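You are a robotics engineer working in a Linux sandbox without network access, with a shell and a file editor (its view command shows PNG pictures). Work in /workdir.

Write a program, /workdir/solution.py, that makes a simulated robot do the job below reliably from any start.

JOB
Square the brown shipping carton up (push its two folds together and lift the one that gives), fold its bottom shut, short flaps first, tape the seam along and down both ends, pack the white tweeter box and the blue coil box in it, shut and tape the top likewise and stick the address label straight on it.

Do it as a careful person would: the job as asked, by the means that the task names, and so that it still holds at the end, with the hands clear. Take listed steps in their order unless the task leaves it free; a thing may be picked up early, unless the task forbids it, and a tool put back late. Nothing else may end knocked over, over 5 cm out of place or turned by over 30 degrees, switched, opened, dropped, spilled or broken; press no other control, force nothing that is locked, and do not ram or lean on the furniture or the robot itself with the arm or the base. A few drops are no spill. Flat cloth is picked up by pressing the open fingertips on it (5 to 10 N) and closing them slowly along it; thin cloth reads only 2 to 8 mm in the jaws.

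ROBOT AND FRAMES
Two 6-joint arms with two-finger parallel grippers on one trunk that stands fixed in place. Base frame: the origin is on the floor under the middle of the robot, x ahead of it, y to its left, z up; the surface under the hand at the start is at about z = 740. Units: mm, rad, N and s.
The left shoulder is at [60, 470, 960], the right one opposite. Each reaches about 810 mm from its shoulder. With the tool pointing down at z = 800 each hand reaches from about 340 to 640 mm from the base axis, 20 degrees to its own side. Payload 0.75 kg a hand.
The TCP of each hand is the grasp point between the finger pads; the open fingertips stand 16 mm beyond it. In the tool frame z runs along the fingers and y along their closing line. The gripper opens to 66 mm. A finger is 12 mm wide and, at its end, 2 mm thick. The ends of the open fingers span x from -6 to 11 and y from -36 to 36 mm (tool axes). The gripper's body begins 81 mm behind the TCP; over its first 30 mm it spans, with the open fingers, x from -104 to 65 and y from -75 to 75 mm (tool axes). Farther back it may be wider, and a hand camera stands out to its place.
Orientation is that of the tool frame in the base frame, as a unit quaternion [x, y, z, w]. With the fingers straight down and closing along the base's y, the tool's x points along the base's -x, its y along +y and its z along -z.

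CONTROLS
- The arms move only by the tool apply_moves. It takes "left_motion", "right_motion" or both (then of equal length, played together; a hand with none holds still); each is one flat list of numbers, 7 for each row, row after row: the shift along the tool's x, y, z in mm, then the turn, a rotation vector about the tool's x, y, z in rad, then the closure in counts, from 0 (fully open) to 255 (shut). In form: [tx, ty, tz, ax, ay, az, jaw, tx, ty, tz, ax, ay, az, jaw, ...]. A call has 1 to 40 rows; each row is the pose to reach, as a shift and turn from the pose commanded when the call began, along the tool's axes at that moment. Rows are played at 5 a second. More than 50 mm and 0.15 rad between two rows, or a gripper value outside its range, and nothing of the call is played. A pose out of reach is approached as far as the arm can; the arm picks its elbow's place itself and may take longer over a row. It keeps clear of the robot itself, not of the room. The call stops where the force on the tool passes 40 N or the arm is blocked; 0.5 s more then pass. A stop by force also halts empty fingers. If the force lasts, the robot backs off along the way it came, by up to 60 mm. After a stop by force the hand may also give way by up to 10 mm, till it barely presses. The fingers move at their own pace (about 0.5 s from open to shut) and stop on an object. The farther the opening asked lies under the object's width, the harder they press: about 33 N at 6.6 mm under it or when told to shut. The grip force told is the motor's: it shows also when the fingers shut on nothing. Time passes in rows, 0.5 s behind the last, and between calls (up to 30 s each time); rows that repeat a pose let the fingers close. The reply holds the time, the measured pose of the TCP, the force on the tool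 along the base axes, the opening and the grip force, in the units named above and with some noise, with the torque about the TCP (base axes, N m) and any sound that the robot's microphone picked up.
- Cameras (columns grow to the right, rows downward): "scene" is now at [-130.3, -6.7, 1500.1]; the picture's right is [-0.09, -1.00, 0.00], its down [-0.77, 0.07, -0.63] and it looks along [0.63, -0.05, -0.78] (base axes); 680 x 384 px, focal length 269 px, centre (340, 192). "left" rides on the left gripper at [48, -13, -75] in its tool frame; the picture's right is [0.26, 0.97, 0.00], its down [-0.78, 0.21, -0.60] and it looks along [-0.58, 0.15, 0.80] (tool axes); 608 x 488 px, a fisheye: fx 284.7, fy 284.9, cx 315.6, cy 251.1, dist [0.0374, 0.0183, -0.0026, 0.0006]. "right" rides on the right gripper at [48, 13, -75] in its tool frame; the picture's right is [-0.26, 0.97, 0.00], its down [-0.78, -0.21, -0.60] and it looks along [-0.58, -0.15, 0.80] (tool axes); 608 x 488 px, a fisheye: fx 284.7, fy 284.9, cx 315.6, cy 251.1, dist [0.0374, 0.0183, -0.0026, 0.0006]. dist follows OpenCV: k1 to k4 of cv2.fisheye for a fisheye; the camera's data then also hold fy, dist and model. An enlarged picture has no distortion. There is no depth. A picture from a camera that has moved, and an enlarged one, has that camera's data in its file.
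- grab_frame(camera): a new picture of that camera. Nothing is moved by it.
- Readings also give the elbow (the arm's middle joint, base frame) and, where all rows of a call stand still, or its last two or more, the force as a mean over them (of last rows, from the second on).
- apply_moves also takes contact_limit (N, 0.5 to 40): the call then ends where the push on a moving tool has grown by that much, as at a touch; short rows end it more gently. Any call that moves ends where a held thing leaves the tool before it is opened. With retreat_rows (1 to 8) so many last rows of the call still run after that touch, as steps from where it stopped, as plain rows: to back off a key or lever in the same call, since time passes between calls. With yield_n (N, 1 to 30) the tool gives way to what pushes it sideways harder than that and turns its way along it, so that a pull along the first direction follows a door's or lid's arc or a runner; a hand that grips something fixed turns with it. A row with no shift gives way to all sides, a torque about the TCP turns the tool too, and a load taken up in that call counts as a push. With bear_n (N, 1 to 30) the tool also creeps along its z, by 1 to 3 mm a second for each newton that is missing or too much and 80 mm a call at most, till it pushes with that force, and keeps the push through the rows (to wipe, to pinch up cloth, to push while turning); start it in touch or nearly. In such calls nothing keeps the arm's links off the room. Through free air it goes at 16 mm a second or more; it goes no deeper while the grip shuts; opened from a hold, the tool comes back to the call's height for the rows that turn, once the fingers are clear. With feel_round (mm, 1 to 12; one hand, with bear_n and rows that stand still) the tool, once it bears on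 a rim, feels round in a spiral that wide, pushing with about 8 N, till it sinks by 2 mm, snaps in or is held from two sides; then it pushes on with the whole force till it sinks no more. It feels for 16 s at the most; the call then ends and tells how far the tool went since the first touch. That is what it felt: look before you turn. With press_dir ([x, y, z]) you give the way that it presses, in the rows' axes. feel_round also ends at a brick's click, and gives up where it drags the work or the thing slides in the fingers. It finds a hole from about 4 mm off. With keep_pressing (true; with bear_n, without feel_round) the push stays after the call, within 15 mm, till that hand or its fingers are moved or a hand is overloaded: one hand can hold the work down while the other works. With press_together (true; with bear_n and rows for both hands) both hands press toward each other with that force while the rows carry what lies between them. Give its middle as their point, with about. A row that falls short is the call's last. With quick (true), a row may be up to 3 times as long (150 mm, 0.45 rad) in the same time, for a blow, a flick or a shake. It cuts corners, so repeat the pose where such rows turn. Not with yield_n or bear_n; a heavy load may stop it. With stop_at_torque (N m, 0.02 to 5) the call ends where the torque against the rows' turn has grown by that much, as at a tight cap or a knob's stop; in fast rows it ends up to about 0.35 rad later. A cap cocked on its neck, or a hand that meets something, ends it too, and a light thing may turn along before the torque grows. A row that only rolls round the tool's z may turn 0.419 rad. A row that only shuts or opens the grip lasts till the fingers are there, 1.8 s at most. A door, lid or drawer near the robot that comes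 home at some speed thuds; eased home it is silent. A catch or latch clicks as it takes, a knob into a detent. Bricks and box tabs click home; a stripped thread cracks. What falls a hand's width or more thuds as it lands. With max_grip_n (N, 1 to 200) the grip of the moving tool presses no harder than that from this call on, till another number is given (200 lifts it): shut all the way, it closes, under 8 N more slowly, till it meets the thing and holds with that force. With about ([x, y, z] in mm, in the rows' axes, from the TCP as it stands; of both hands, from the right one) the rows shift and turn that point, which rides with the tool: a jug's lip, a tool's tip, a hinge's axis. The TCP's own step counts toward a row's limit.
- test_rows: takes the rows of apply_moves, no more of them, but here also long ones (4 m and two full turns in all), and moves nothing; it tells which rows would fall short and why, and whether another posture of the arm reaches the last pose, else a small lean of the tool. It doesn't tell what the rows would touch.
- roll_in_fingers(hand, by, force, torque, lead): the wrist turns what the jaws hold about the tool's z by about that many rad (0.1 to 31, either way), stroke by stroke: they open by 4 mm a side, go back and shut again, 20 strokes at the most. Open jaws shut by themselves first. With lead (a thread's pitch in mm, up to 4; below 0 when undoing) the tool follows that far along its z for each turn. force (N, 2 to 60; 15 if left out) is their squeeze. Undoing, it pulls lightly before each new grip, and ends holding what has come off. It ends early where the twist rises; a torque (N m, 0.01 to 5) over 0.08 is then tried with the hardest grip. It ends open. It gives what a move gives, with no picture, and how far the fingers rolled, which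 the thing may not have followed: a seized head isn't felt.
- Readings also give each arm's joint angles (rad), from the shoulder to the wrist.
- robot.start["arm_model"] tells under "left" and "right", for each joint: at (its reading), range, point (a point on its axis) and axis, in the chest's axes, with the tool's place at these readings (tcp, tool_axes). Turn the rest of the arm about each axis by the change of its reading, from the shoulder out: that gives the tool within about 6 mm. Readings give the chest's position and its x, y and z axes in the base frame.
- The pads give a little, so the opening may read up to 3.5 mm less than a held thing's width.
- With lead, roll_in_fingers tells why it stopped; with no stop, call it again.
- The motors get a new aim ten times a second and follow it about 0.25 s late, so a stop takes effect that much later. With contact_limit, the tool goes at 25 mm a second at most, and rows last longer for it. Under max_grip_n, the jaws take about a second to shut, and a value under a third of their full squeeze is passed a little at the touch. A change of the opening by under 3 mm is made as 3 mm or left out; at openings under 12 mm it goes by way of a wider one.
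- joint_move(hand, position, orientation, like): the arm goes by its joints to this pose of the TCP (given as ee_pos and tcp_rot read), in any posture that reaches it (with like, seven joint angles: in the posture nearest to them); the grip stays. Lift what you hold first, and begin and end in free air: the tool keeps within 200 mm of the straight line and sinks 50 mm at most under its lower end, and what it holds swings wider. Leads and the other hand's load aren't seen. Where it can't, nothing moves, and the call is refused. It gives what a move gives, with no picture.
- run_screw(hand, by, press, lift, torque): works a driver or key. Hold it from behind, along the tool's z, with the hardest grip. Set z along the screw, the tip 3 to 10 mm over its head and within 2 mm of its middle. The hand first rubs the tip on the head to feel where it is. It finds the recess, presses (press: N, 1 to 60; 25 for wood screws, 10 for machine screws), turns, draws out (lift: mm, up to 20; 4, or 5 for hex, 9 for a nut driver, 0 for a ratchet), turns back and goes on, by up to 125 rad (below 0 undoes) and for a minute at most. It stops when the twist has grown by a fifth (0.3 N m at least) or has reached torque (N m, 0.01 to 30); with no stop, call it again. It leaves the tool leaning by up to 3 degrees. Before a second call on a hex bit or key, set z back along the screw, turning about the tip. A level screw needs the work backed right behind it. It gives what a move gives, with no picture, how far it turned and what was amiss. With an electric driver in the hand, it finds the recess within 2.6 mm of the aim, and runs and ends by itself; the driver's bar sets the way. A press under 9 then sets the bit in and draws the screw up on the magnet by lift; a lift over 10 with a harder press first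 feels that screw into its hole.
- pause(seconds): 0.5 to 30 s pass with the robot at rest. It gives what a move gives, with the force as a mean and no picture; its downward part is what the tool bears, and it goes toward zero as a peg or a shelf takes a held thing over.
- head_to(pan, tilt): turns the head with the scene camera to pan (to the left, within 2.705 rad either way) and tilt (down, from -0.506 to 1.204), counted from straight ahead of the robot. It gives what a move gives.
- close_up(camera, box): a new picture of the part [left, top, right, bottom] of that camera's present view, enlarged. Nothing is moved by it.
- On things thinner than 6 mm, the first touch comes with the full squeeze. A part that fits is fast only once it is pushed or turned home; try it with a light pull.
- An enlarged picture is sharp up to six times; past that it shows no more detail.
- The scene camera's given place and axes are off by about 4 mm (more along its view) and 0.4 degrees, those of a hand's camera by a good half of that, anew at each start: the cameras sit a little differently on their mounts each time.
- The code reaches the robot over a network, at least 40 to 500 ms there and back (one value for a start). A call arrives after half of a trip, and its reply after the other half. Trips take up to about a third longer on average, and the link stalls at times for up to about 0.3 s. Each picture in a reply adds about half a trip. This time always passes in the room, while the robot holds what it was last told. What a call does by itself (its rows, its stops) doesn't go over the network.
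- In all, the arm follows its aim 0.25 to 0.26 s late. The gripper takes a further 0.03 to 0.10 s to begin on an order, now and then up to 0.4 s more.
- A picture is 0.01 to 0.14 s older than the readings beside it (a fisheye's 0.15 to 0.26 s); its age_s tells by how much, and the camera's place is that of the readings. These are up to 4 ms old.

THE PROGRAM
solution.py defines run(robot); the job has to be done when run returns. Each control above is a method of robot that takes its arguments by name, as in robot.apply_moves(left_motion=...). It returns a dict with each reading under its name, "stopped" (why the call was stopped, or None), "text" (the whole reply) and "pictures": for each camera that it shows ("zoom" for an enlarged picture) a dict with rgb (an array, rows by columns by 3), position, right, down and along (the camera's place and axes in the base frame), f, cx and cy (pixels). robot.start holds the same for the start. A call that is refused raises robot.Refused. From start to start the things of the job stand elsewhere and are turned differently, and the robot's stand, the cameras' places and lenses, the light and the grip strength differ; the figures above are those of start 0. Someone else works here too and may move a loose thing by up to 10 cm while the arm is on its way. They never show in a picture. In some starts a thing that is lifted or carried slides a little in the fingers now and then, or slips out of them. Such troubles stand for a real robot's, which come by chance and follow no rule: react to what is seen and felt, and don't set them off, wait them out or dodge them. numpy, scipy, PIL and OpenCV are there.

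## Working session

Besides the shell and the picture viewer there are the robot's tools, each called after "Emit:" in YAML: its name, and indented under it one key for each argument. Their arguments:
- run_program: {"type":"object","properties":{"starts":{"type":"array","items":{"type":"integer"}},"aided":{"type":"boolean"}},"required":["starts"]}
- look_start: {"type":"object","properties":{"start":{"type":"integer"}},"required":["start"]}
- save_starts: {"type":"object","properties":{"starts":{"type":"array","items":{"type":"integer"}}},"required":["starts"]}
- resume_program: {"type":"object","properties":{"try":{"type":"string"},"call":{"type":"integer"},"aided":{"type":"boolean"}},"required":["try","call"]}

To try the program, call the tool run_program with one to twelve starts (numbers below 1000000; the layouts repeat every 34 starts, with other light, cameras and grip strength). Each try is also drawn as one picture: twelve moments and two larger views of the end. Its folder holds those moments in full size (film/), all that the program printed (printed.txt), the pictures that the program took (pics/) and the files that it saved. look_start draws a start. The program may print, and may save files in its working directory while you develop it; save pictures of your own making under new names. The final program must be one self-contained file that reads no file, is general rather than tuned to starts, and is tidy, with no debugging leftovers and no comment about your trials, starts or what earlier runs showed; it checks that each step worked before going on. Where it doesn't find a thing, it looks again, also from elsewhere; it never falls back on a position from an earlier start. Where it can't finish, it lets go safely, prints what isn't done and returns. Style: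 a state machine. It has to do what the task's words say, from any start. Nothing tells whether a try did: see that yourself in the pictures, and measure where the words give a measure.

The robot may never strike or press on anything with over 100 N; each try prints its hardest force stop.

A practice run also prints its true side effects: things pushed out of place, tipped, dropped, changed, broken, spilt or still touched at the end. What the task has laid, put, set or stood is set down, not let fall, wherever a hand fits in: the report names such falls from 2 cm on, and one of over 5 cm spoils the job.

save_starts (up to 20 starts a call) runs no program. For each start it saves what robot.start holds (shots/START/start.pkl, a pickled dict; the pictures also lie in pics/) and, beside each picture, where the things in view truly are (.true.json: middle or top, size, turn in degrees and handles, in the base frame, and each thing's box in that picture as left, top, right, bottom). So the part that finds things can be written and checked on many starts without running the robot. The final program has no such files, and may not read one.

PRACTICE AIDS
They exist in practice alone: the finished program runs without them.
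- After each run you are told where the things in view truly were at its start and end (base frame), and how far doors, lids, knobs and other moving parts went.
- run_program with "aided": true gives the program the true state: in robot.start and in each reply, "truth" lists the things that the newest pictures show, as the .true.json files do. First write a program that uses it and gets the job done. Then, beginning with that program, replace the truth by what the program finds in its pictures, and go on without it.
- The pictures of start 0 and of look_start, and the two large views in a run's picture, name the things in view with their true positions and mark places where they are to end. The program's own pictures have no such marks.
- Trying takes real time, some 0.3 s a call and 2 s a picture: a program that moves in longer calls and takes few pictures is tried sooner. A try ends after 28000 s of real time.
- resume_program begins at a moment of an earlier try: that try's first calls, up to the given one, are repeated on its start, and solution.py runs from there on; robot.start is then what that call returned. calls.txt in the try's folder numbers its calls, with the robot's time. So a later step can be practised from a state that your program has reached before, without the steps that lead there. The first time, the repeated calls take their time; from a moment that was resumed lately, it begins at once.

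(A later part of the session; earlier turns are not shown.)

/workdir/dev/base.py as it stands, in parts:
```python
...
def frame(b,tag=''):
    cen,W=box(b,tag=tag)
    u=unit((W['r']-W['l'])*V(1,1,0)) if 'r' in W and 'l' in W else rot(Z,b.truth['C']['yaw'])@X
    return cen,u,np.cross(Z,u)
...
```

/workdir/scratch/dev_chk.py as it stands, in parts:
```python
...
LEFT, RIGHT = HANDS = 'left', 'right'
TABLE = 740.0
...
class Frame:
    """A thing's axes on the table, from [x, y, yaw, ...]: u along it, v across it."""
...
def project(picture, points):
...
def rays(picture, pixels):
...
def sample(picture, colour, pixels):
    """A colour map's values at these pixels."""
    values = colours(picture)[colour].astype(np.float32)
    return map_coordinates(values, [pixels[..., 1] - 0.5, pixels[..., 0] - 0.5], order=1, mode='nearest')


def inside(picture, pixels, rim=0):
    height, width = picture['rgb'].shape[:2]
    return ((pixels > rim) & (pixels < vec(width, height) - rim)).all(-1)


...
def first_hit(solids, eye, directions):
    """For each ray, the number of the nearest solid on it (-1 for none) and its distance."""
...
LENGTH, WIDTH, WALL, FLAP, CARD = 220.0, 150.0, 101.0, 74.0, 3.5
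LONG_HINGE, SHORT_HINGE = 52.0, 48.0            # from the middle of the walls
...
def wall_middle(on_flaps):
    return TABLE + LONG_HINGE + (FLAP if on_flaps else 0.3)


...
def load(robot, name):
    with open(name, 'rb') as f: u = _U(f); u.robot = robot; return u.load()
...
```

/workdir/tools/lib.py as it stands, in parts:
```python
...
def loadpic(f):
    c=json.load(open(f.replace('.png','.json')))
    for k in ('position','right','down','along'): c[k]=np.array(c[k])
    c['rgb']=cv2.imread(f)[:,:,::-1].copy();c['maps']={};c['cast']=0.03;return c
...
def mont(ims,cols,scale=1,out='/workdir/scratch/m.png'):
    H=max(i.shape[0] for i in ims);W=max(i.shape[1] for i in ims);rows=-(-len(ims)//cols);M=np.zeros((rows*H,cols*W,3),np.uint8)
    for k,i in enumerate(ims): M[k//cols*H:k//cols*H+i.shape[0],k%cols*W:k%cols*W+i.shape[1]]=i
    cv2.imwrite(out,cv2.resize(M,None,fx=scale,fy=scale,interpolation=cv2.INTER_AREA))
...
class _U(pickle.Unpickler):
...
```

Emit:
run_program:
  starts: [311,312,314,315,318,319,321,322]
  aided: true

```text
start 311: the program ran to its end; ended at 1387 s after 601 calls; force stops 0; side effects: ship tray was pushed out of place; picture: runs/155_start311/film.png
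truly, at the start (base frame, mm): brown shipping carton middle [470.0, -226.0, 742.0], turned -53.0 degrees; white tweeter box middle [432.0, 103.0, 769.0], turned -88.0 degrees; brown shipping carton inside top [434.0, -253.0, 818.0], turned -53.0 degrees; blue coil box middle [438.0, 13.0, 765.0], turned -84.0 degrees; address label middle [584.0, 92.0, 815.0], turned -118.0 degrees; orange parts tray middle [435.0, 58.0, 746.0], turned -86.0 degrees; brown shipping carton back bottom flap middle [489.0, -400.0, 751.0], turned to 0.0 degrees (shut 90.0, open 0.0); brown shipping carton front bottom flap middle [399.0, -280.0, 742.0], turned to 0.0 degrees (shut 90.0, open 0.0); brown shipping carton left bottom flap middle [381.0, -249.0, 748.0], turned to 0.0 degrees (shut 90.0, open 0.0); brown shipping carton back wall middle [560.0, -347.0, 751.0], turned to 178.0 degrees (shut 90.0, open 0.0); brown shipping carton left wall middle [449.0, -198.0, 748.0], turned to 2.0 degrees (shut 90.0, open 0.0); brown shipping carton left top flap middle [517.0, -147.0, 748.0], turned to 0.0 degrees (shut 90.0, open 0.0); label feeder middle [607.0, 79.0, 777.0], turned -118.0 degrees; brown shipping carton back top flap middle [631.0, -293.0, 751.0], turned to 0.0 degrees (shut 90.0, open 0.0); brown shipping carton front top flap middle [541.0, -173.0, 742.0], turned to 0.0 degrees (shut 90.0, open 0.0); red tape gun middle [583.0, -654.0, 769.0], turned -2.0 degrees
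truly, at the end (base frame, mm): brown shipping carton middle [295.0, -176.0, 792.0], turned 86.0 degrees; white tweeter box middle [399.0, -181.0, 768.0], turned -96.0 degrees; blue coil box middle [394.0, -186.0, 812.0], turned -96.0 degrees; address label middle [584.0, 92.0, 815.0], turned -118.0 degrees; brown shipping carton right top flap middle [378.0, -107.0, 840.0], turned to 88.9 degrees (shut 90.0, open 0.0); brown shipping carton left top flap middle [366.0, -254.0, 841.0], turned to 87.6 degrees (shut 90.0, open 0.0); brown shipping carton back top flap middle [456.0, -186.0, 881.0], turned to -10.7 degrees (shut 90.0, open 0.0); brown shipping carton front top flap middle [296.0, -176.0, 881.0], turned to 0.6 degrees (shut 90.0, open 0.0); brown shipping carton right wall middle [381.0, -69.0, 792.0], turned to 89.3 degrees (shut 90.0, open 0.0); brown shipping carton left wall middle [364.0, -292.0, 792.0], turned to 89.3 degrees (shut 90.0, open 0.0); brown shipping carton back wall middle [449.0, -186.0, 792.0], turned to 90.7 degrees (shut 90.0, open 0.0); brown shipping carton right bottom flap middle [378.0, -107.0, 745.0], turned to 89.8 degrees (shut 90.0, open 0.0); brown shipping carton left bottom flap middle [366.0, -254.0, 745.0], turned to 89.8 degrees (shut 90.0, open 0.0); brown shipping carton back bottom flap middle [411.0, -183.0, 742.0], turned to 90.0 degrees (shut 90.0, open 0.0); brown shipping carton front bottom flap middle [333.0, -179.0, 742.0], turned to 90.1 degrees (shut 90.0, open 0.0); orange parts tray middle [401.0, 114.0, 746.0], turned -87.0 degrees
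truly, parts that move: brown shipping carton back bottom flap turns from 90 (shut) to 0 (open) degrees: 0 at the start, -36 to 90.3 on the way, 90 at the end; brown shipping carton front bottom flap turns from 90 (shut) to 0 (open) degrees: 0 at the start, 0 to 90.3 on the way, 90.1 at the end; brown shipping carton left bottom flap turns from 90 (shut) to 0 (open) degrees: 0 at the start, 0 to 159 on the way, 89.8 at the end; brown shipping carton back wall turns from 90 (shut) to 0 (open) degrees: 178 at the start, 45 to 178 on the way, 90.7 at the end; brown shipping carton left wall turns from 90 (shut) to 0 (open) degrees: 2 at the start, 2 to 135 on the way, 89.3 at the end; brown shipping carton left top flap turns from 90 (shut) to 0 (open) degrees: 0 at the start, -1.3 to 158.3 on the way, 87.6 at the end; brown shipping carton back top flap turns from 90 (shut) to 0 (open) degrees: 0 at the start, -32.7 to 2.6 on the way, -10.7 at the end; brown shipping carton front top flap turns from 90 (shut) to 0 (open) degrees: 0 at the start, -0.7 to 3.6 on the way, 0.6 at the end
survey 0 | make_room 61 | lay_out 87 | push_open 101 | raise_fold 136 | overbend 138 | stand_up 159 | fold_short 188 | fold_long 231 | hold_flaps 256 | take_gun 283 | tape 293 | check_tape 318 | hold_flaps 321 | take_gun 399 | tape 412 | check_tape 437 | lay_over 440 | stand_up2 465 | pack2 489 | pack2 525 | fold_short2 541 | fold_long2 601 | calls 601

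start 312: the program ran to its end; ended at 1265 s after 574 calls; force stops 0; side effects: ship tray was pushed out of place; picture: runs/155_start312/film.png
truly, at the start (base frame, mm): brown shipping carton middle [436.0, -279.0, 742.0], turned -93.0 degrees; white tweeter box middle [407.0, 59.0, 769.0], turned -96.0 degrees; brown shipping carton inside top [391.0, -277.0, 818.0], turned -93.0 degrees; blue coil box middle [401.0, -31.0, 765.0], turned -92.0 degrees; address label middle [547.0, 42.0, 815.0], turned -82.0 degrees; brown shipping carton left bottom flap middle [353.0, -239.0, 748.0], turned to 0.0 degrees (shut 90.0, open 0.0); brown shipping carton front bottom flap middle [347.0, -274.0, 742.0], turned to 0.0 degrees (shut 90.0, open 0.0); brown shipping carton left wall middle [438.0, -244.0, 748.0], turned to 2.0 degrees (shut 90.0, open 0.0); brown shipping carton back bottom flap middle [338.0, -423.0, 751.0], turned to 0.0 degrees (shut 90.0, open 0.0); orange parts tray middle [404.0, 14.0, 746.0], turned -94.0 degrees; brown shipping carton back wall middle [427.0, -429.0, 751.0], turned to 178.0 degrees (shut 90.0, open 0.0); brown shipping carton left top flap middle [523.0, -249.0, 748.0], turned to 0.0 degrees (shut 90.0, open 0.0); brown shipping carton front top flap middle [525.0, -285.0, 742.0], turned to 0.0 degrees (shut 90.0, open 0.0); brown shipping carton back top flap middle [516.0, -434.0, 751.0], turned to 0.0 degrees (shut 90.0, open 0.0); label feeder middle [573.0, 45.0, 777.0], turned -82.0 degrees; carton leaflet middle [778.0, -282.0, 873.0], turned -83.0 degrees
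truly, at the end (base frame, mm): brown shipping carton middle [271.0, -181.0, 792.0], turned 88.0 degrees; white tweeter box middle [369.0, -186.0, 768.0], turned -92.0 degrees; blue coil box middle [370.0, -187.0, 812.0], turned -92.0 degrees; address label middle [547.0, 42.0, 815.0], turned -82.0 degrees; brown shipping carton left top flap middle [345.0, -257.0, 842.0], turned to 85.3 degrees (shut 90.0, open 0.0); brown shipping carton right top flap middle [350.0, -110.0, 841.0], turned to 86.6 degrees (shut 90.0, open 0.0); brown shipping carton back top flap middle [431.0, -187.0, 881.0], turned to -10.5 degrees (shut 90.0, open 0.0); brown shipping carton front top flap middle [271.0, -181.0, 881.0], turned to -0.1 degrees (shut 90.0, open 0.0); brown shipping carton left wall middle [343.0, -295.0, 792.0], turned to 89.9 degrees (shut 90.0, open 0.0); brown shipping carton right wall middle [352.0, -72.0, 792.0], turned to 89.9 degrees (shut 90.0, open 0.0); brown shipping carton back wall middle [424.0, -186.0, 792.0], turned to 90.1 degrees (shut 90.0, open 0.0); brown shipping carton left bottom flap middle [345.0, -257.0, 746.0], turned to 89.8 degrees (shut 90.0, open 0.0); brown shipping carton right bottom flap middle [350.0, -110.0, 746.0], turned to 89.8 degrees (shut 90.0, open 0.0); brown shipping carton back bottom flap middle [386.0, -185.0, 742.0], turned to 90.1 degrees (shut 90.0, open 0.0); brown shipping carton front bottom flap middle [309.0, -182.0, 742.0], turned to 90.0 degrees (shut 90.0, open 0.0); orange parts tray middle [368.0, 115.0, 746.0], turned -94.0 degrees
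truly, parts that move: brown shipping carton left bottom flap turns from 90 (shut) to 0 (open) degrees: 0 at the start, 0 to 158.2 on the way, 89.8 at the end; brown shipping carton front bottom flap turns from 90 (shut) to 0 (open) degrees: 0 at the start, 0 to 90.4 on the way, 90 at the end; brown shipping carton left wall turns from 90 (shut) to 0 (open) degrees: 2 at the start, 2 to 135 on the way, 89.9 at the end; brown shipping carton back bottom flap turns from 90 (shut) to 0 (open) degrees: 0 at the start, -32.5 to 90.3 on the way, 90.1 at the end; brown shipping carton back wall turns from 90 (shut) to 0 (open) degrees: 178 at the start, 45 to 178 on the way, 90.1 at the end; brown shipping carton left top flap turns from 90 (shut) to 0 (open) degrees: 0 at the start, 0 to 157.3 on the way, 85.3 at the end; brown shipping carton front top flap turns from 90 (shut) to 0 (open) degrees: 0 at the start, -1 to 2.6 on the way, -0.1 at the end; brown shipping carton back top flap turns from 90 (shut) to 0 (open) degrees: 0 at the start, -32.6 to 3.3 on the way, -10.5 at the end
survey 0 | make_room 61 | lay_out 82 | push_open 122 | raise_fold 155 | overbend 157 | stand_up 177 | fold_short 198 | fold_long 220 | hold_flaps 239 | take_gun 262 | tape 272 | check_tape 297 | hold_flaps 300 | take_gun 374 | tape 384 | check_tape 409 | lay_over 412 | stand_up2 436 | pack2 463 | pack2 499 | fold_short2 515 | fold_long2 574 | calls 574

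start 314: the program ran to its end; ended at 1284 s after 547 calls; force stops 0; side effects: ship tray was pushed out of place; picture: runs/155_start314/film.png
truly, at the start (base frame, mm): brown shipping carton middle [475.0, -317.0, 742.0], turned -77.0 degrees; white tweeter box middle [393.0, -10.0, 769.0], turned 169.0 degrees; brown shipping carton inside top [431.0, -327.0, 818.0], turned -77.0 degrees; blue coil box middle [304.0, 4.0, 765.0], turned 173.0 degrees; address label middle [513.0, 36.0, 815.0], turned -88.0 degrees; brown shipping carton back bottom flap middle [422.0, -483.0, 751.0], turned to 0.0 degrees (shut 90.0, open 0.0); brown shipping carton front bottom flap middle [388.0, -337.0, 742.0], turned to 0.0 degrees (shut 90.0, open 0.0); brown shipping carton left bottom flap middle [384.0, -302.0, 748.0], turned to 0.0 degrees (shut 90.0, open 0.0); brown shipping carton back wall middle [508.0, -463.0, 751.0], turned to 178.0 degrees (shut 90.0, open 0.0); brown shipping carton left wall middle [467.0, -283.0, 748.0], turned to 2.0 degrees (shut 90.0, open 0.0); orange parts tray middle [348.0, -3.0, 746.0], turned 171.0 degrees; brown shipping carton back top flap middle [595.0, -443.0, 751.0], turned to 0.0 degrees (shut 90.0, open 0.0); brown shipping carton front top flap middle [561.0, -297.0, 742.0], turned to 0.0 degrees (shut 90.0, open 0.0); brown shipping carton left top flap middle [549.0, -263.0, 748.0], turned to 0.0 degrees (shut 90.0, open 0.0); red tape gun middle [459.0, -668.0, 769.0], turned 6.0 degrees; label feeder middle [539.0, 36.0, 777.0], turned -88.0 degrees
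truly, at the end (base frame, mm): brown shipping carton middle [273.0, -180.0, 792.0], turned 88.0 degrees; white tweeter box middle [371.0, -183.0, 768.0], turned 87.0 degrees; blue coil box middle [372.0, -184.0, 812.0], turned 87.0 degrees; address label middle [513.0, 36.0, 815.0], turned -88.0 degrees; brown shipping carton left top flap middle [347.0, -257.0, 842.0], turned to 86.4 degrees (shut 90.0, open 0.0); brown shipping carton right top flap middle [353.0, -109.0, 841.0], turned to 87.2 degrees (shut 90.0, open 0.0); brown shipping carton back top flap middle [434.0, -186.0, 881.0], turned to -10.7 degrees (shut 90.0, open 0.0); brown shipping carton front top flap middle [274.0, -180.0, 881.0], turned to 0.2 degrees (shut 90.0, open 0.0); brown shipping carton left wall middle [346.0, -295.0, 792.0], turned to 89.6 degrees (shut 90.0, open 0.0); brown shipping carton right wall middle [355.0, -71.0, 792.0], turned to 89.6 degrees (shut 90.0, open 0.0); brown shipping carton back wall middle [427.0, -186.0, 792.0], turned to 90.4 degrees (shut 90.0, open 0.0); brown shipping carton left bottom flap middle [347.0, -257.0, 746.0], turned to 89.8 degrees (shut 90.0, open 0.0); brown shipping carton right bottom flap middle [353.0, -109.0, 746.0], turned to 89.8 degrees (shut 90.0, open 0.0); brown shipping carton back bottom flap middle [389.0, -184.0, 742.0], turned to 90.1 degrees (shut 90.0, open 0.0); brown shipping carton front bottom flap middle [312.0, -182.0, 742.0], turned to 90.1 degrees (shut 90.0, open 0.0); orange parts tray middle [349.0, 89.0, 746.0], turned 170.0 degrees
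truly, parts that move: brown shipping carton back bottom flap turns from 90 (shut) to 0 (open) degrees: 0 at the start, -32.8 to 90.3 on the way, 90.1 at the end; brown shipping carton front bottom flap turns from 90 (shut) to 0 (open) degrees: 0 at the start, 0 to 90.4 on the way, 90.1 at the end; brown shipping carton left bottom flap turns from 90 (shut) to 0 (open) degrees: 0 at the start, 0 to 161.3 on the way, 89.8 at the end; brown shipping carton back wall turns from 90 (shut) to 0 (open) degrees: 178 at the start, 45 to 178 on the way, 90.4 at the end; brown shipping carton left wall turns from 90 (shut) to 0 (open) degrees: 2 at the start, 2 to 135 on the way, 89.6 at the end; brown shipping carton back top flap turns from 90 (shut) to 0 (open) degrees: 0 at the start, -32.8 to 3.2 on the way, -10.7 at the end; brown shipping carton front top flap turns from 90 (shut) to 0 (open) degrees: 0 at the start, -2.2 to 3.1 on the way, 0.2 at the end; brown shipping carton left top flap turns from 90 (shut) to 0 (open) degrees: 0 at the start, 0 to 158.7 on the way, 86.4 at the end
survey 0 | make_room 61 | lay_out 87 | push_open 101 | raise_fold 138 | overbend 140 | stand_up 160 | fold_short 187 | fold_long 209 | hold_flaps 233 | take_gun 257 | tape 267 | check_tape 292 | hold_flaps 295 | take_gun 377 | tape 387 | check_tape 412 | lay_over 415 | stand_up2 439 | pack2 466 | pack2 489 | fold_short2 505 | fold_long2 547 | calls 547

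start 315: the program ran to its end; ended at 1274 s after 583 calls; force stops 0; side effects: ship tray was pushed out of place; picture: runs/155_start315/film.png
truly, at the start (base frame, mm): brown shipping carton middle [461.0, -216.0, 742.0], turned -87.0 degrees; white tweeter box middle [335.0, 0.0, 769.0], turned 68.0 degrees; brown shipping carton inside top [416.0, -219.0, 818.0], turned -87.0 degrees; blue coil box middle [365.0, 84.0, 765.0], turned 72.0 degrees; address label middle [515.0, 49.0, 815.0], turned -105.0 degrees; orange parts tray middle [350.0, 42.0, 746.0], turned 70.0 degrees; brown shipping carton back wall middle [469.0, -366.0, 751.0], turned to 178.0 degrees (shut 90.0, open 0.0); brown shipping carton back bottom flap middle [380.0, -371.0, 751.0], turned to 0.0 degrees (shut 90.0, open 0.0); label feeder middle [540.0, 43.0, 777.0], turned -105.0 degrees; brown shipping carton back top flap middle [558.0, -361.0, 751.0], turned to 0.0 degrees (shut 90.0, open 0.0); brown shipping carton front bottom flap middle [372.0, -221.0, 742.0], turned to 0.0 degrees (shut 90.0, open 0.0); brown shipping carton left wall middle [459.0, -181.0, 748.0], turned to 2.0 degrees (shut 90.0, open 0.0); brown shipping carton left bottom flap middle [374.0, -186.0, 748.0], turned to 0.0 degrees (shut 90.0, open 0.0); brown shipping carton front top flap middle [549.0, -211.0, 742.0], turned to 0.0 degrees (shut 90.0, open 0.0); brown shipping carton left top flap middle [543.0, -177.0, 748.0], turned to 0.0 degrees (shut 90.0, open 0.0); carton leaflet middle [739.0, -275.0, 873.0], turned -92.0 degrees
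truly, at the end (base frame, mm): brown shipping carton middle [267.0, -179.0, 792.0], turned 87.0 degrees; white tweeter box middle [365.0, -184.0, 767.0], turned 86.0 degrees; blue coil box middle [362.0, -185.0, 811.0], turned 87.0 degrees; address label middle [515.0, 49.0, 815.0], turned -105.0 degrees; brown shipping carton right top flap middle [348.0, -110.0, 842.0], turned to 86.3 degrees (shut 90.0, open 0.0); brown shipping carton left top flap middle [339.0, -257.0, 843.0], turned to 84.1 degrees (shut 90.0, open 0.0); brown shipping carton back top flap middle [427.0, -188.0, 881.0], turned to -10.4 degrees (shut 90.0, open 0.0); brown shipping carton front top flap middle [266.0, -179.0, 881.0], turned to -0.5 degrees (shut 90.0, open 0.0); brown shipping carton right wall middle [350.0, -72.0, 792.0], turned to 89.8 degrees (shut 90.0, open 0.0); brown shipping carton left wall middle [337.0, -295.0, 792.0], turned to 89.8 degrees (shut 90.0, open 0.0); brown shipping carton back wall middle [420.0, -187.0, 792.0], turned to 90.2 degrees (shut 90.0, open 0.0); brown shipping carton right bottom flap middle [348.0, -110.0, 745.0], turned to 89.7 degrees (shut 90.0, open 0.0); brown shipping carton left bottom flap middle [339.0, -257.0, 745.0], turned to 89.7 degrees (shut 90.0, open 0.0); brown shipping carton back bottom flap middle [382.0, -185.0, 742.0], turned to 90.0 degrees (shut 90.0, open 0.0); brown shipping carton front bottom flap middle [305.0, -181.0, 742.0], turned to 90.0 degrees (shut 90.0, open 0.0); label feeder middle [540.0, 43.0, 777.0], turned -105.0 degrees
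truly, parts that move: brown shipping carton back wall turns from 90 (shut) to 0 (open) degrees: 178 at the start, 45 to 178 on the way, 90.2 at the end; brown shipping carton back bottom flap turns from 90 (shut) to 0 (open) degrees: 0 at the start, -31.7 to 90.3 on the way, 90 at the end; brown shipping carton back top flap turns from 90 (shut) to 0 (open) degrees: 0 at the start, -31.9 to 5.1 on the way, -10.4 at the end; brown shipping carton front bottom flap turns from 90 (shut) to 0 (open) degrees: 0 at the start, -0.1 to 90.3 on the way, 90 at the end; brown shipping carton left wall turns from 90 (shut) to 0 (open) degrees: 2 at the start, 2 to 135 on the way, 89.8 at the end; brown shipping carton left bottom flap turns from 90 (shut) to 0 (open) degrees: 0 at the start, 0 to 159.4 on the way, 89.7 at the end; brown shipping carton front top flap turns from 90 (shut) to 0 (open) degrees: 0 at the start, -2.3 to 3 on the way, -0.5 at the end; brown shipping carton left top flap turns from 90 (shut) to 0 (open) degrees: 0 at the start, 0 to 157.9 on the way, 84.1 at the end
survey 0 | make_room 61 | lay_out 87 | push_open 116 | raise_fold 152 | overbend 154 | stand_up 176 | fold_short 201 | fold_long 223 | hold_flaps 245 | take_gun 270 | tape 280 | check_tape 305 | hold_flaps 308 | take_gun 382 | tape 393 | check_tape 418 | lay_over 421 | stand_up2 445 | pack2 470 | pack2 507 | fold_short2 523 | fold_long2 583 | calls 583

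start 318: the program ran to its end; ended at 1497 s after 671 calls; force stops 0; side effects: ship tray was pushed out of place; picture: runs/155_start318/film.png
truly, at the start (base frame, mm): white tweeter box middle [329.0, -28.0, 769.0], turned 88.0 degrees; brown shipping carton inside top [424.0, -372.0, 818.0], turned 85.0 degrees; blue coil box middle [328.0, 62.0, 765.0], turned 92.0 degrees; address label middle [465.0, 41.0, 815.0], turned -83.0 degrees; orange parts tray middle [328.0, 17.0, 746.0], turned 90.0 degrees; brown shipping carton left wall middle [376.0, -404.0, 748.0], turned to 2.0 degrees (shut 90.0, open 0.0); brown shipping carton left bottom flap middle [461.0, -410.0, 748.0], turned to 0.0 degrees (shut 90.0, open 0.0); brown shipping carton front bottom flap middle [468.0, -376.0, 742.0], turned to 0.0 degrees (shut 90.0, open 0.0); brown shipping carton left top flap middle [292.0, -397.0, 748.0], turned to 0.0 degrees (shut 90.0, open 0.0); brown shipping carton front top flap middle [291.0, -361.0, 742.0], turned to 0.0 degrees (shut 90.0, open 0.0); brown shipping carton right top flap middle [309.0, -177.0, 744.0], turned to -0.0 degrees (shut 90.0, open 0.0); label feeder middle [491.0, 44.0, 777.0], turned -83.0 degrees; brown shipping carton back top flap middle [303.0, -212.0, 751.0], turned to 0.0 degrees (shut 90.0, open 0.0); brown shipping carton back wall middle [391.0, -219.0, 751.0], turned to 178.0 degrees (shut 90.0, open 0.0); brown shipping carton back bottom flap middle [480.0, -226.0, 751.0], turned to 0.0 degrees (shut 90.0, open 0.0); red tape gun middle [369.0, -682.0, 769.0], turned 19.0 degrees
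truly, at the end (base frame, mm): brown shipping carton middle [265.0, -180.0, 792.0], turned 87.0 degrees; white tweeter box middle [375.0, -182.0, 768.0], turned 87.0 degrees; blue coil box middle [368.0, -185.0, 812.0], turned 85.0 degrees; address label middle [465.0, 41.0, 815.0], turned -83.0 degrees; brown shipping carton left top flap middle [339.0, -258.0, 842.0], turned to 85.5 degrees (shut 90.0, open 0.0); brown shipping carton right top flap middle [345.0, -111.0, 841.0], turned to 86.9 degrees (shut 90.0, open 0.0); brown shipping carton back top flap middle [426.0, -190.0, 881.0], turned to -11.1 degrees (shut 90.0, open 0.0); brown shipping carton front top flap middle [266.0, -180.0, 881.0], turned to 0.9 degrees (shut 90.0, open 0.0); brown shipping carton left wall middle [336.0, -296.0, 792.0], turned to 90.6 degrees (shut 90.0, open 0.0); brown shipping carton right wall middle [348.0, -73.0, 792.0], turned to 90.6 degrees (shut 90.0, open 0.0); brown shipping carton back wall middle [418.0, -189.0, 792.0], turned to 89.4 degrees (shut 90.0, open 0.0); brown shipping carton left bottom flap middle [339.0, -258.0, 746.0], turned to 89.8 degrees (shut 90.0, open 0.0); brown shipping carton right bottom flap middle [345.0, -111.0, 746.0], turned to 89.8 degrees (shut 90.0, open 0.0); brown shipping carton back bottom flap middle [380.0, -187.0, 742.0], turned to 90.1 degrees (shut 90.0, open 0.0); brown shipping carton front bottom flap middle [303.0, -182.0, 742.0], turned to 90.0 degrees (shut 90.0, open 0.0); label feeder middle [491.0, 44.0, 777.0], turned -83.0 degrees
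truly, parts that move: brown shipping carton left wall turns from 90 (shut) to 0 (open) degrees: 2 at the start, 2 to 135 on the way, 90.6 at the end; brown shipping carton left bottom flap turns from 90 (shut) to 0 (open) degrees: 0 at the start, 0 to 158.7 on the way, 89.8 at the end; brown shipping carton front bottom flap turns from 90 (shut) to 0 (open) degrees: 0 at the start, -0.1 to 90.4 on the way, 90 at the end; brown shipping carton left top flap turns from 90 (shut) to 0 (open) degrees: 0 at the start, 0 to 157.2 on the way, 85.5 at the end; brown shipping carton front top flap turns from 90 (shut) to 0 (open) degrees: 0 at the start, -1.8 to 2.3 on the way, 0.9 at the end; brown shipping carton right top flap turns from 90 (shut) to 0 (open) degrees: -0 at the start, -0.1 to 159.3 on the way, 86.9 at the end; brown shipping carton back top flap turns from 90 (shut) to 0 (open) degrees: 0 at the start, -31.8 to 4.6 on the way, -11.1 at the end; brown shipping carton back wall turns from 90 (shut) to 0 (open) degrees: 178 at the start, 45 to 178 on the way, 89.4 at the end
survey 0 | make_room 61 | lay_out 88 | push_open 189 | raise_fold 222 | overbend 224 | stand_up 246 | fold_short 270 | fold_long 292 | hold_flaps 312 | take_gun 336 | tape 347 | check_tape 372 | hold_flaps 375 | take_gun 457 | tape 470 | check_tape 495 | lay_over 498 | stand_up2 524 | pack2 552 | pack2 588 | fold_short2 607 | fold_long2 671 | calls 671

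start 319: the program ran to its end; ended at 1283 s after 569 calls; force stops 0; side effects: ship tray was pushed out of place; picture: runs/155_start319/film.png
truly, at the start (base frame, mm): brown shipping carton middle [377.0, -223.0, 742.0], turned -97.0 degrees; white tweeter box middle [327.0, 71.0, 769.0], turned -93.0 degrees; brown shipping carton inside top [333.0, -218.0, 818.0], turned -97.0 degrees; blue coil box middle [326.0, -19.0, 765.0], turned -89.0 degrees; address label middle [490.0, -5.0, 815.0], turned -83.0 degrees; orange parts tray middle [326.0, 26.0, 746.0], turned -91.0 degrees; label feeder middle [516.0, -2.0, 777.0], turned -83.0 degrees; brown shipping carton back top flap middle [448.0, -382.0, 751.0], turned to 0.0 degrees (shut 90.0, open 0.0); brown shipping carton back wall middle [360.0, -372.0, 751.0], turned to 178.0 degrees (shut 90.0, open 0.0); brown shipping carton back bottom flap middle [271.0, -361.0, 751.0], turned to 0.0 degrees (shut 90.0, open 0.0); brown shipping carton left bottom flap middle [297.0, -178.0, 748.0], turned to 0.0 degrees (shut 90.0, open 0.0); brown shipping carton left wall middle [381.0, -188.0, 748.0], turned to 2.0 degrees (shut 90.0, open 0.0); red tape gun middle [405.0, -640.0, 769.0], turned 1.0 degrees; brown shipping carton front top flap middle [465.0, -233.0, 742.0], turned to 0.0 degrees (shut 90.0, open 0.0); brown shipping carton left top flap middle [465.0, -198.0, 748.0], turned to 0.0 degrees (shut 90.0, open 0.0); brown shipping carton front bottom flap middle [289.0, -212.0, 742.0], turned to 0.0 degrees (shut 90.0, open 0.0)
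truly, at the end (base frame, mm): brown shipping carton middle [275.0, -182.0, 792.0], turned 87.0 degrees; white tweeter box middle [374.0, -186.0, 767.0], turned -93.0 degrees; blue coil box middle [371.0, -188.0, 811.0], turned -94.0 degrees; address label middle [490.0, -5.0, 815.0], turned -83.0 degrees; brown shipping carton right top flap middle [356.0, -112.0, 840.0], turned to 88.2 degrees (shut 90.0, open 0.0); brown shipping carton left top flap middle [347.0, -259.0, 842.0], turned to 85.8 degrees (shut 90.0, open 0.0); brown shipping carton back top flap middle [435.0, -189.0, 881.0], turned to -10.0 degrees (shut 90.0, open 0.0); brown shipping carton front top flap middle [275.0, -182.0, 881.0], turned to -0.3 degrees (shut 90.0, open 0.0); brown shipping carton right wall middle [358.0, -74.0, 792.0], turned to 89.2 degrees (shut 90.0, open 0.0); brown shipping carton left wall middle [346.0, -297.0, 792.0], turned to 89.2 degrees (shut 90.0, open 0.0); brown shipping carton back wall middle [429.0, -189.0, 792.0], turned to 90.8 degrees (shut 90.0, open 0.0); brown shipping carton right bottom flap middle [356.0, -112.0, 745.0], turned to 89.7 degrees (shut 90.0, open 0.0); brown shipping carton left bottom flap middle [347.0, -259.0, 745.0], turned to 89.7 degrees (shut 90.0, open 0.0); brown shipping carton back bottom flap middle [390.0, -187.0, 742.0], turned to 90.0 degrees (shut 90.0, open 0.0); brown shipping carton front bottom flap middle [313.0, -184.0, 742.0], turned to 90.0 degrees (shut 90.0, open 0.0); label feeder middle [516.0, -2.0, 777.0], turned -83.0 degrees
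truly, parts that move: brown shipping carton back top flap turns from 90 (shut) to 0 (open) degrees: 0 at the start, -31.4 to 3.6 on the way, -10 at the end; brown shipping carton back wall turns from 90 (shut) to 0 (open) degrees: 178 at the start, 45 to 178 on the way, 90.8 at the end; brown shipping carton back bottom flap turns from 90 (shut) to 0 (open) degrees: 0 at the start, -31.5 to 90.3 on the way, 90 at the end; brown shipping carton left bottom flap turns from 90 (shut) to 0 (open) degrees: 0 at the start, 0 to 159.9 on the way, 89.7 at the end; brown shipping carton left wall turns from 90 (shut) to 0 (open) degrees: 2 at the start, 2 to 135 on the way, 89.2 at the end; brown shipping carton front top flap turns from 90 (shut) to 0 (open) degrees: 0 at the start, -2 to 3.2 on the way, -0.3 at the end; brown shipping carton left top flap turns from 90 (shut) to 0 (open) degrees: 0 at the start, 0 to 157.7 on the way, 85.8 at the end; brown shipping carton front bottom flap turns from 90 (shut) to 0 (open) degrees: 0 at the start, 0 to 90.3 on the way, 90 at the end
survey 0 | make_room 61 | lay_out 84 | push_open 114 | raise_fold 149 | overbend 151 | stand_up 171 | fold_short 196 | fold_long 215 | hold_flaps 235 | take_gun 257 | tape 268 | check_tape 293 | hold_flaps 296 | take_gun 366 | tape 376 | check_tape 401 | lay_over 404 | stand_up2 430 | pack2 456 | pack2 494 | fold_short2 510 | fold_long2 569 | calls 569

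start 321: the program ran to its end; ended at 1390 s after 563 calls; force stops 0; side effects: ship tray was pushed out of place; picture: runs/155_start321/film.png
truly, at the start (base frame, mm): white tweeter box middle [335.0, -65.0, 769.0], turned 96.0 degrees; brown shipping carton inside top [411.0, -275.0, 818.0], turned -127.0 degrees; blue coil box middle [322.0, 24.0, 765.0], turned 100.0 degrees; address label middle [498.0, 46.0, 815.0], turned -63.0 degrees; orange parts tray middle [329.0, -20.0, 746.0], turned 98.0 degrees; brown shipping carton back bottom flap middle [285.0, -367.0, 751.0], turned to 0.0 degrees (shut 90.0, open 0.0); brown shipping carton back wall middle [355.0, -421.0, 751.0], turned to 178.0 degrees (shut 90.0, open 0.0); brown shipping carton right bottom flap middle [267.0, -398.0, 744.0], turned to -0.0 degrees (shut 90.0, open 0.0); brown shipping carton front bottom flap middle [375.0, -248.0, 742.0], turned to 0.0 degrees (shut 90.0, open 0.0); brown shipping carton left bottom flap middle [400.0, -223.0, 748.0], turned to 0.0 degrees (shut 90.0, open 0.0); label feeder middle [521.0, 57.0, 777.0], turned -63.0 degrees; brown shipping carton left wall middle [467.0, -274.0, 748.0], turned to 2.0 degrees (shut 90.0, open 0.0); brown shipping carton back top flap middle [426.0, -475.0, 751.0], turned to 0.0 degrees (shut 90.0, open 0.0); brown shipping carton front top flap middle [517.0, -356.0, 742.0], turned to 0.0 degrees (shut 90.0, open 0.0); brown shipping carton left top flap middle [535.0, -326.0, 748.0], turned to 0.0 degrees (shut 90.0, open 0.0)
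truly, at the end (base frame, mm): brown shipping carton middle [272.0, -180.0, 792.0], turned 85.0 degrees; white tweeter box middle [368.0, -189.0, 767.0], turned 85.0 degrees; blue coil box middle [370.0, -189.0, 811.0], turned 85.0 degrees; address label middle [498.0, 46.0, 815.0], turned -63.0 degrees; brown shipping carton right top flap middle [356.0, -113.0, 841.0], turned to 87.7 degrees (shut 90.0, open 0.0); brown shipping carton left top flap middle [342.0, -260.0, 842.0], turned to 85.4 degrees (shut 90.0, open 0.0); brown shipping carton back top flap middle [433.0, -192.0, 881.0], turned to -10.3 degrees (shut 90.0, open 0.0); brown shipping carton front top flap middle [272.0, -180.0, 881.0], turned to -0.2 degrees (shut 90.0, open 0.0); brown shipping carton right wall middle [359.0, -75.0, 792.0], turned to 89.2 degrees (shut 90.0, open 0.0); brown shipping carton left wall middle [339.0, -298.0, 792.0], turned to 89.2 degrees (shut 90.0, open 0.0); brown shipping carton back wall middle [426.0, -192.0, 792.0], turned to 90.8 degrees (shut 90.0, open 0.0); brown shipping carton right bottom flap middle [356.0, -113.0, 745.0], turned to 89.7 degrees (shut 90.0, open 0.0); brown shipping carton left bottom flap middle [342.0, -259.0, 745.0], turned to 89.7 degrees (shut 90.0, open 0.0); brown shipping carton back bottom flap middle [388.0, -189.0, 742.0], turned to 90.0 degrees (shut 90.0, open 0.0); brown shipping carton front bottom flap middle [310.0, -184.0, 742.0], turned to 90.0 degrees (shut 90.0, open 0.0); orange parts tray middle [315.0, 52.0, 746.0], turned 98.0 degrees
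truly, parts that move: brown shipping carton back bottom flap turns from 90 (shut) to 0 (open) degrees: 0 at the start, -31.9 to 90.3 on the way, 90 at the end; brown shipping carton back wall turns from 90 (shut) to 0 (open) degrees: 178 at the start, 45 to 178 on the way, 90.8 at the end; brown shipping carton right bottom flap turns from 90 (shut) to 0 (open) degrees: -0 at the start, -0 to 156.5 on the way, 89.7 at the end; brown shipping carton front bottom flap turns from 90 (shut) to 0 (open) degrees: 0 at the start, 0 to 90.4 on the way, 90 at the end; brown shipping carton left bottom flap turns from 90 (shut) to 0 (open) degrees: 0 at the start, 0 to 159.9 on the way, 89.7 at the end; brown shipping carton left wall turns from 90 (shut) to 0 (open) degrees: 2 at the start, 2 to 135 on the way, 89.2 at the end; brown shipping carton back top flap turns from 90 (shut) to 0 (open) degrees: 0 at the start, -31.4 to 3.7 on the way, -10.3 at the end; brown shipping carton front top flap turns from 90 (shut) to 0 (open) degrees: 0 at the start, -1.8 to 2.8 on the way, -0.2 at the end
survey 0 | make_room 61 | lay_out 83 | push_open 124 | raise_fold 155 | overbend 157 | stand_up 177 | fold_short 200 | fold_long 221 | hold_flaps 240 | take_gun 262 | tape 274 | check_tape 299 | hold_flaps 302 | take_gun 380 | tape 393 | check_tape 418 | lay_over 421 | stand_up2 444 | pack2 471 | pack2 506 | fold_short2 524 | fold_long2 563 | calls 563

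start 322: the program ran to its end; ended at 1347 s after 642 calls; force stops 0; side effects: ship tray was pushed out of place; picture: runs/155_start322/film.png
truly, at the start (base frame, mm): brown shipping carton middle [443.0, -237.0, 742.0], turned -79.0 degrees; white tweeter box middle [322.0, 79.0, 769.0], turned -77.0 degrees; brown shipping carton inside top [399.0, -245.0, 818.0], turned -79.0 degrees; blue coil box middle [346.0, -8.0, 765.0], turned -73.0 degrees; address label middle [494.0, 19.0, 815.0], turned -110.0 degrees; brown shipping carton back bottom flap middle [384.0, -401.0, 751.0], turned to 0.0 degrees (shut 90.0, open 0.0); brown shipping carton back wall middle [471.0, -384.0, 751.0], turned to 178.0 degrees (shut 90.0, open 0.0); brown shipping carton front bottom flap middle [355.0, -253.0, 742.0], turned to 0.0 degrees (shut 90.0, open 0.0); brown shipping carton left bottom flap middle [353.0, -218.0, 748.0], turned to 0.0 degrees (shut 90.0, open 0.0); brown shipping carton left wall middle [436.0, -202.0, 748.0], turned to 2.0 degrees (shut 90.0, open 0.0); brown shipping carton back top flap middle [558.0, -367.0, 751.0], turned to 0.0 degrees (shut 90.0, open 0.0); orange parts tray middle [334.0, 35.0, 746.0], turned -75.0 degrees; brown shipping carton front top flap middle [530.0, -220.0, 742.0], turned to 0.0 degrees (shut 90.0, open 0.0); brown shipping carton left top flap middle [519.0, -186.0, 748.0], turned to 0.0 degrees (shut 90.0, open 0.0); label feeder middle [518.0, 10.0, 777.0], turned -110.0 degrees; carton leaflet middle [770.0, -311.0, 873.0], turned -80.0 degrees
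truly, at the end (base frame, mm): brown shipping carton middle [273.0, -177.0, 792.0], turned 87.0 degrees; white tweeter box middle [372.0, -182.0, 768.0], turned -93.0 degrees; blue coil box middle [372.0, -183.0, 812.0], turned -93.0 degrees; address label middle [494.0, 19.0, 815.0], turned -110.0 degrees; brown shipping carton left top flap middle [346.0, -256.0, 843.0], turned to 84.8 degrees (shut 90.0, open 0.0); brown shipping carton right top flap middle [354.0, -108.0, 842.0], turned to 86.2 degrees (shut 90.0, open 0.0); brown shipping carton back top flap middle [434.0, -187.0, 881.0], turned to -10.5 degrees (shut 90.0, open 0.0); brown shipping carton front top flap middle [273.0, -177.0, 881.0], turned to 0.1 degrees (shut 90.0, open 0.0); brown shipping carton left wall middle [343.0, -294.0, 792.0], turned to 90.0 degrees (shut 90.0, open 0.0); brown shipping carton right wall middle [357.0, -70.0, 792.0], turned to 90.0 degrees (shut 90.0, open 0.0); brown shipping carton back wall middle [427.0, -187.0, 792.0], turned to 90.0 degrees (shut 90.0, open 0.0); brown shipping carton left bottom flap middle [346.0, -255.0, 746.0], turned to 89.8 degrees (shut 90.0, open 0.0); brown shipping carton right bottom flap middle [354.0, -108.0, 746.0], turned to 89.8 degrees (shut 90.0, open 0.0); brown shipping carton back bottom flap middle [389.0, -184.0, 742.0], turned to 90.1 degrees (shut 90.0, open 0.0); brown shipping carton front bottom flap middle [311.0, -180.0, 742.0], turned to 90.0 degrees (shut 90.0, open 0.0); label feeder middle [518.0, 10.0, 777.0], turned -110.0 degrees
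truly, parts that move: brown shipping carton back bottom flap turns from 90 (shut) to 0 (open) degrees: 0 at the start, -31.4 to 90.3 on the way, 90.1 at the end; brown shipping carton back wall turns from 90 (shut) to 0 (open) degrees: 178 at the start, 45 to 178 on the way, 90 at the end; brown shipping carton front bottom flap turns from 90 (shut) to 0 (open) degrees: 0 at the start, 0 to 90.4 on the way, 90 at the end; brown shipping carton left bottom flap turns from 90 (shut) to 0 (open) degrees: 0 at the start, 0 to 157.2 on the way, 89.8 at the end; brown shipping carton left wall turns from 90 (shut) to 0 (open) degrees: 2 at the start, 2 to 135 on the way, 90 at the end; brown shipping carton back top flap turns from 90 (shut) to 0 (open) degrees: 0 at the start, -32.2 to 5.1 on the way, -10.5 at the end; brown shipping carton front top flap turns from 90 (shut) to 0 (open) degrees: 0 at the start, -2.8 to 2.9 on the way, 0.1 at the end; brown shipping carton left top flap turns from 90 (shut) to 0 (open) degrees: 0 at the start, 0 to 159.1 on the way, 84.8 at the end
survey 0 | make_room 61 | lay_out 86 | push_open 112 | raise_fold 142 | overbend 144 | stand_up 165 | fold_short 189 | fold_long 210 | hold_flaps 231 | take_gun 254 | take_gun: the right hand has lost what it held
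find_gun 272 | hold_flaps 280 | take_gun 303 | tape 313 | check_tape 339 | hold_flaps 342 | take_gun 415 | tape 425 | check_tape 450 | lay_over 453 | stand_up2 477 | pack2 504 | pack: the white box has slipped
pack2 545 | pack2 568 | fold_short2 585 | fold_long2 642 | calls 642
```

```bash
cd /workdir; cat > tools/showchk.py <<'E'
from lib import *
from lib import _U
import glob as gl, collections
R=collections.defaultdict(list); ims=collections.defaultdict(list)
for f in sorted(gl.glob('/workdir/runs/155_*/show*.pkl')):
    tag,colour,p,pts,back,others,v,carton,on=_U(open(f,'rb')).load(); p['rgb']=cv2.imdecode(p['rgb'],1)
    px=project(p,pts); hit=first_hit([*back,*others],p['position'],rays(p,px))[0]; seen=inside(p,px)&(0<=hit)&(hit<len(back))
    key=(colour,p['camera'],'bottom' if on else 'top',tag); R[key].append('%.2f/%d'%(v,seen.sum()))
    if colour=='white' and tag=='after': R[('blue','right','top','before')].append('%.2f'%sample(p,'blue',px[seen]).mean())
    im=np.ascontiguousarray(p['rgb'][:,:,::-1]).copy()
    for q,s in zip(px,seen): cv2.circle(im,tuple(q.astype(int).tolist()),1,(0,255,0) if s else (0,0,255),-1)
    cv2.putText(im,' '.join(key)+' %.2f'%v,(5,25),0,0.8,(0,255,255),2); ims[key].append(im)
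for k in sorted(R): print(k,*R[k])
mont([ims[k][0] for k in sorted(ims)],4,0.62)
E
cd tools && python3 showchk.py
```

```text
('blue', 'right', 'top', 'after') 0.06/474 0.11/490 0.15/496 0.16/505 0.18/464 0.12/488 0.15/464 0.15/465
('blue', 'right', 'top', 'before') 0.00 0.00 0.00 0.00 0.00 0.00 0.00 0.00
('card', 'left', 'bottom', 'after') 0.00/0 0.00/0 0.00/0 0.00/0 0.00/0 0.00/0 0.00/0 0.00/0
('card', 'left', 'bottom', 'before') 0.00/0 0.00/0 0.00/0 0.00/0 0.00/0 0.00/0 0.00/0 0.00/0
('card', 'left', 'top', 'after') 0.00/0 0.00/0 0.00/0 0.00/0 0.00/0 0.00/0 0.00/0 0.00/0
('card', 'left', 'top', 'before') 0.00/0 0.00/0 0.00/0 0.00/0 0.00/0 0.00/0 0.00/0 0.00/0
('card', 'right', 'bottom', 'after') 0.13/18 0.85/17 0.40/18 0.40/88 0.76/51 0.23/34 0.62/33 0.79/34
('card', 'right', 'bottom', 'before') 0.82/18 0.10/18 0.94/51 0.90/107 0.85/51 0.64/52 1.00/35 0.97/18
('card', 'right', 'top', 'after') 0.00/18 0.00/16 0.00/34 0.00/33 0.00/51 0.00/17 0.00/16 0.00/33
('card', 'right', 'top', 'before') 0.73/19 0.28/17 0.56/18 0.99/88 0.89/18 0.72/52 1.00/17 0.75/35
('white', 'right', 'top', 'after') 0.58/436 0.59/443 0.59/467 0.56/467 0.56/494 0.59/432 0.60/441 0.63/453
('white', 'right', 'top', 'before') 0.42/443 0.40/436 0.47/457 0.42/468 0.42/475 0.37/446 0.44/436 0.45/453 0.46/460
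```

View /workdir/scratch/m.png

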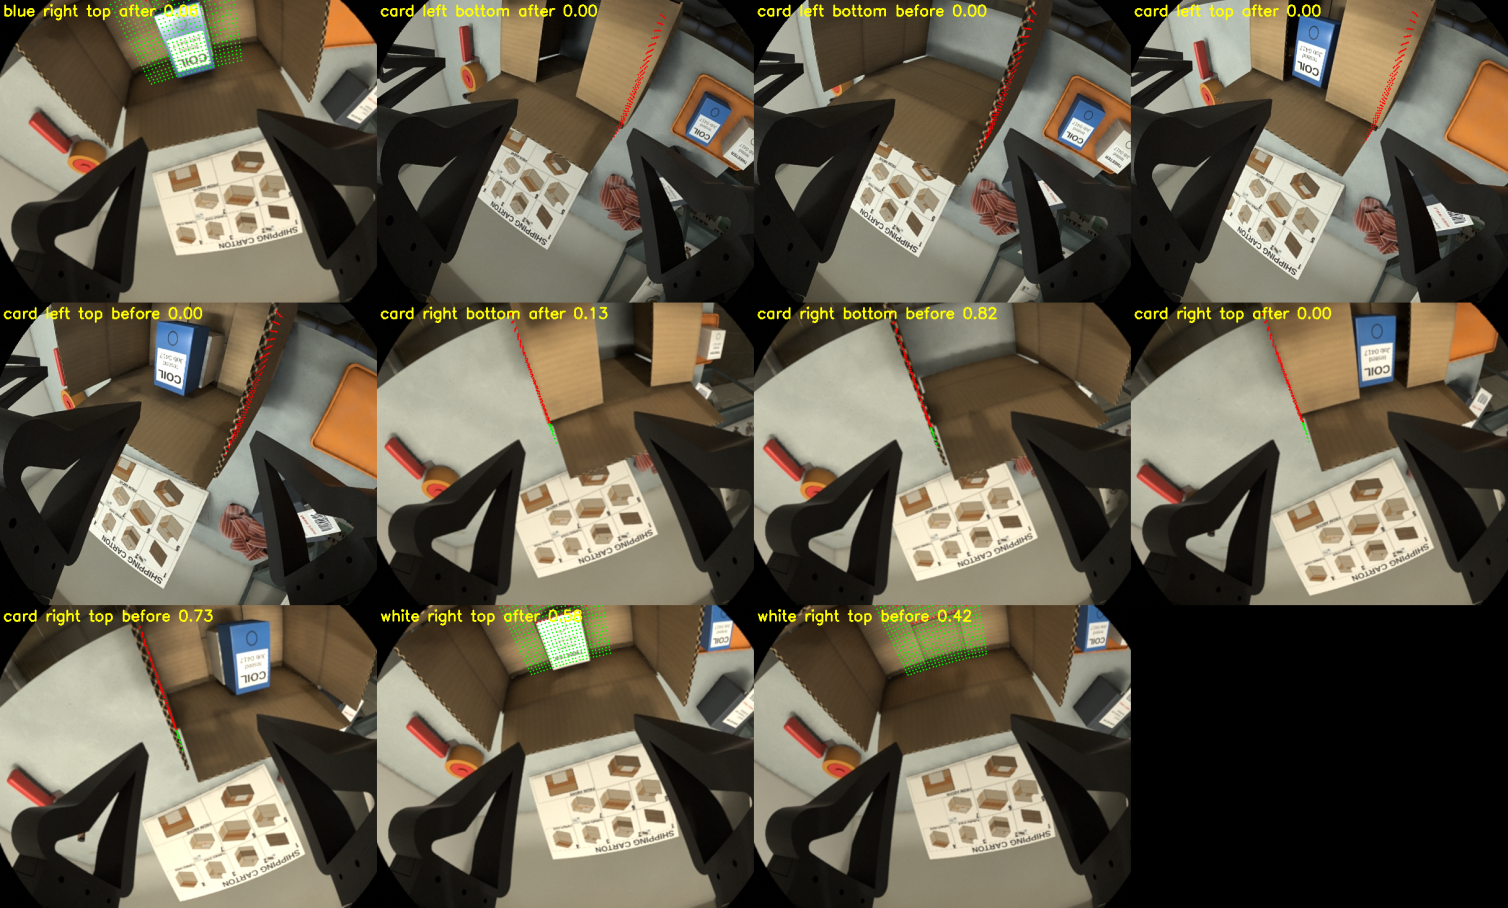

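```bash
cd /workdir && cat > tools/showchk2.py <<'E'
from lib import *
from lib import _U
import glob as gl, collections
R=collections.defaultdict(list); ims=collections.defaultdict(list)
for f in sorted(gl.glob('/workdir/runs/155_*/show*.pkl')):
    tag,colour,p,pts,back,others,v,carton,on=_U(open(f,'rb')).load(); p['rgb']=cv2.imdecode(p['rgb'],1)
    if colour=='card':
        side=1 if p['camera']==LEFT else -1; frame,hinge=Frame(carton),wall_middle(on)-TABLE+SHORT_HINGE
        pts=np.array([frame(side*LENGTH/2,a,hinge+u) for a in range(-50,51,5) for u in range(30,66,5)])
    px=project(p,pts); hit=first_hit([*back,*others],p['position'],rays(p,px))[0]; seen=inside(p,px)&(0<=hit)&(hit<len(back))
    key=(colour,p['camera'],'bottom' if on else 'top',tag); s=lambda c,m=seen: sample(p,c,px[m]).sum()/max(m.sum(),1)
    if colour=='card':
        R[key].append('%.2f/%d'%(s('card'),seen.sum()))
    else:
        for c in ('bright','card','blue'): R[key+(c,)].append('%.2f'%s(c))
    im=np.ascontiguousarray(p['rgb'][:,:,::-1]).copy()
    for q,s in zip(px,seen): cv2.circle(im,tuple(q.astype(int).tolist()),1,(0,255,0) if s else (0,0,255),-1)
    cv2.putText(im,' '.join(key),(5,470),0,0.8,(0,255,255),2); ims[key].append(im)
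for k in sorted(R): print(k,*R[k])
mont([ims[k][i] for k in sorted(ims) if k[0]=='card' for i in (1,5)],4,0.62)
E
cd tools && python3 showchk2.py
```

```text
('blue', 'right', 'top', 'after', 'blue') 0.06 0.11 0.15 0.16 0.18 0.12 0.15 0.15
('blue', 'right', 'top', 'after', 'bright') 0.15 0.14 0.14 0.12 0.13 0.14 0.16 0.13
('blue', 'right', 'top', 'after', 'card') 0.59 0.60 0.59 0.60 0.61 0.59 0.58 0.60
('card', 'left', 'bottom', 'after') 0.01/110 0.06/81 0.03/83 0.11/72 0.14/78 0.11/57 0.04/115 0.02/75
('card', 'left', 'bottom', 'before') 1.00/110 0.94/83 0.97/78 1.00/83 0.99/78 0.54/71 1.00/89 0.93/106
('card', 'left', 'top', 'after') 0.00/152 0.00/160 0.00/149 0.01/124 0.01/148 0.03/143 0.00/167 0.01/158
('card', 'left', 'top', 'before') 1.00/156 1.00/151 1.00/140 1.00/117 1.00/136 0.78/129 1.00/161 1.00/139
('card', 'right', 'bottom', 'after') 0.42/140 0.26/116 0.47/160 0.38/114 0.34/134 0.10/146 0.42/143 0.22/121
('card', 'right', 'bottom', 'before') 0.73/140 0.75/126 0.80/160 0.83/122 0.81/140 0.80/150 0.80/151 0.84/127
('card', 'right', 'top', 'after') 0.18/66 0.08/54 0.21/74 0.07/92 0.16/70 0.03/99 0.13/89 0.13/83
('card', 'right', 'top', 'before') 0.90/70 1.00/56 0.81/78 1.00/93 0.91/68 0.93/104 0.81/89 0.99/86
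('white', 'right', 'top', 'after', 'blue') 0.00 0.00 0.00 0.00 0.00 0.00 0.00 0.00
('white', 'right', 'top', 'after', 'bright') 0.30 0.35 0.32 0.28 0.28 0.34 0.36 0.30
('white', 'right', 'top', 'after', 'card') 0.62 0.60 0.63 0.64 0.70 0.58 0.62 0.60
('white', 'right', 'top', 'before', 'blue') 0.00 0.00 0.00 0.00 0.00 0.00 0.00 0.00 0.00
('white', 'right', 'top', 'before', 'bright') 0.02 0.01 0.00 0.00 0.01 0.00 0.03 0.00 0.00
('white', 'right', 'top', 'before', 'card') 1.00 1.00 1.00 1.00 1.00 1.00 1.00 1.00 1.00
```

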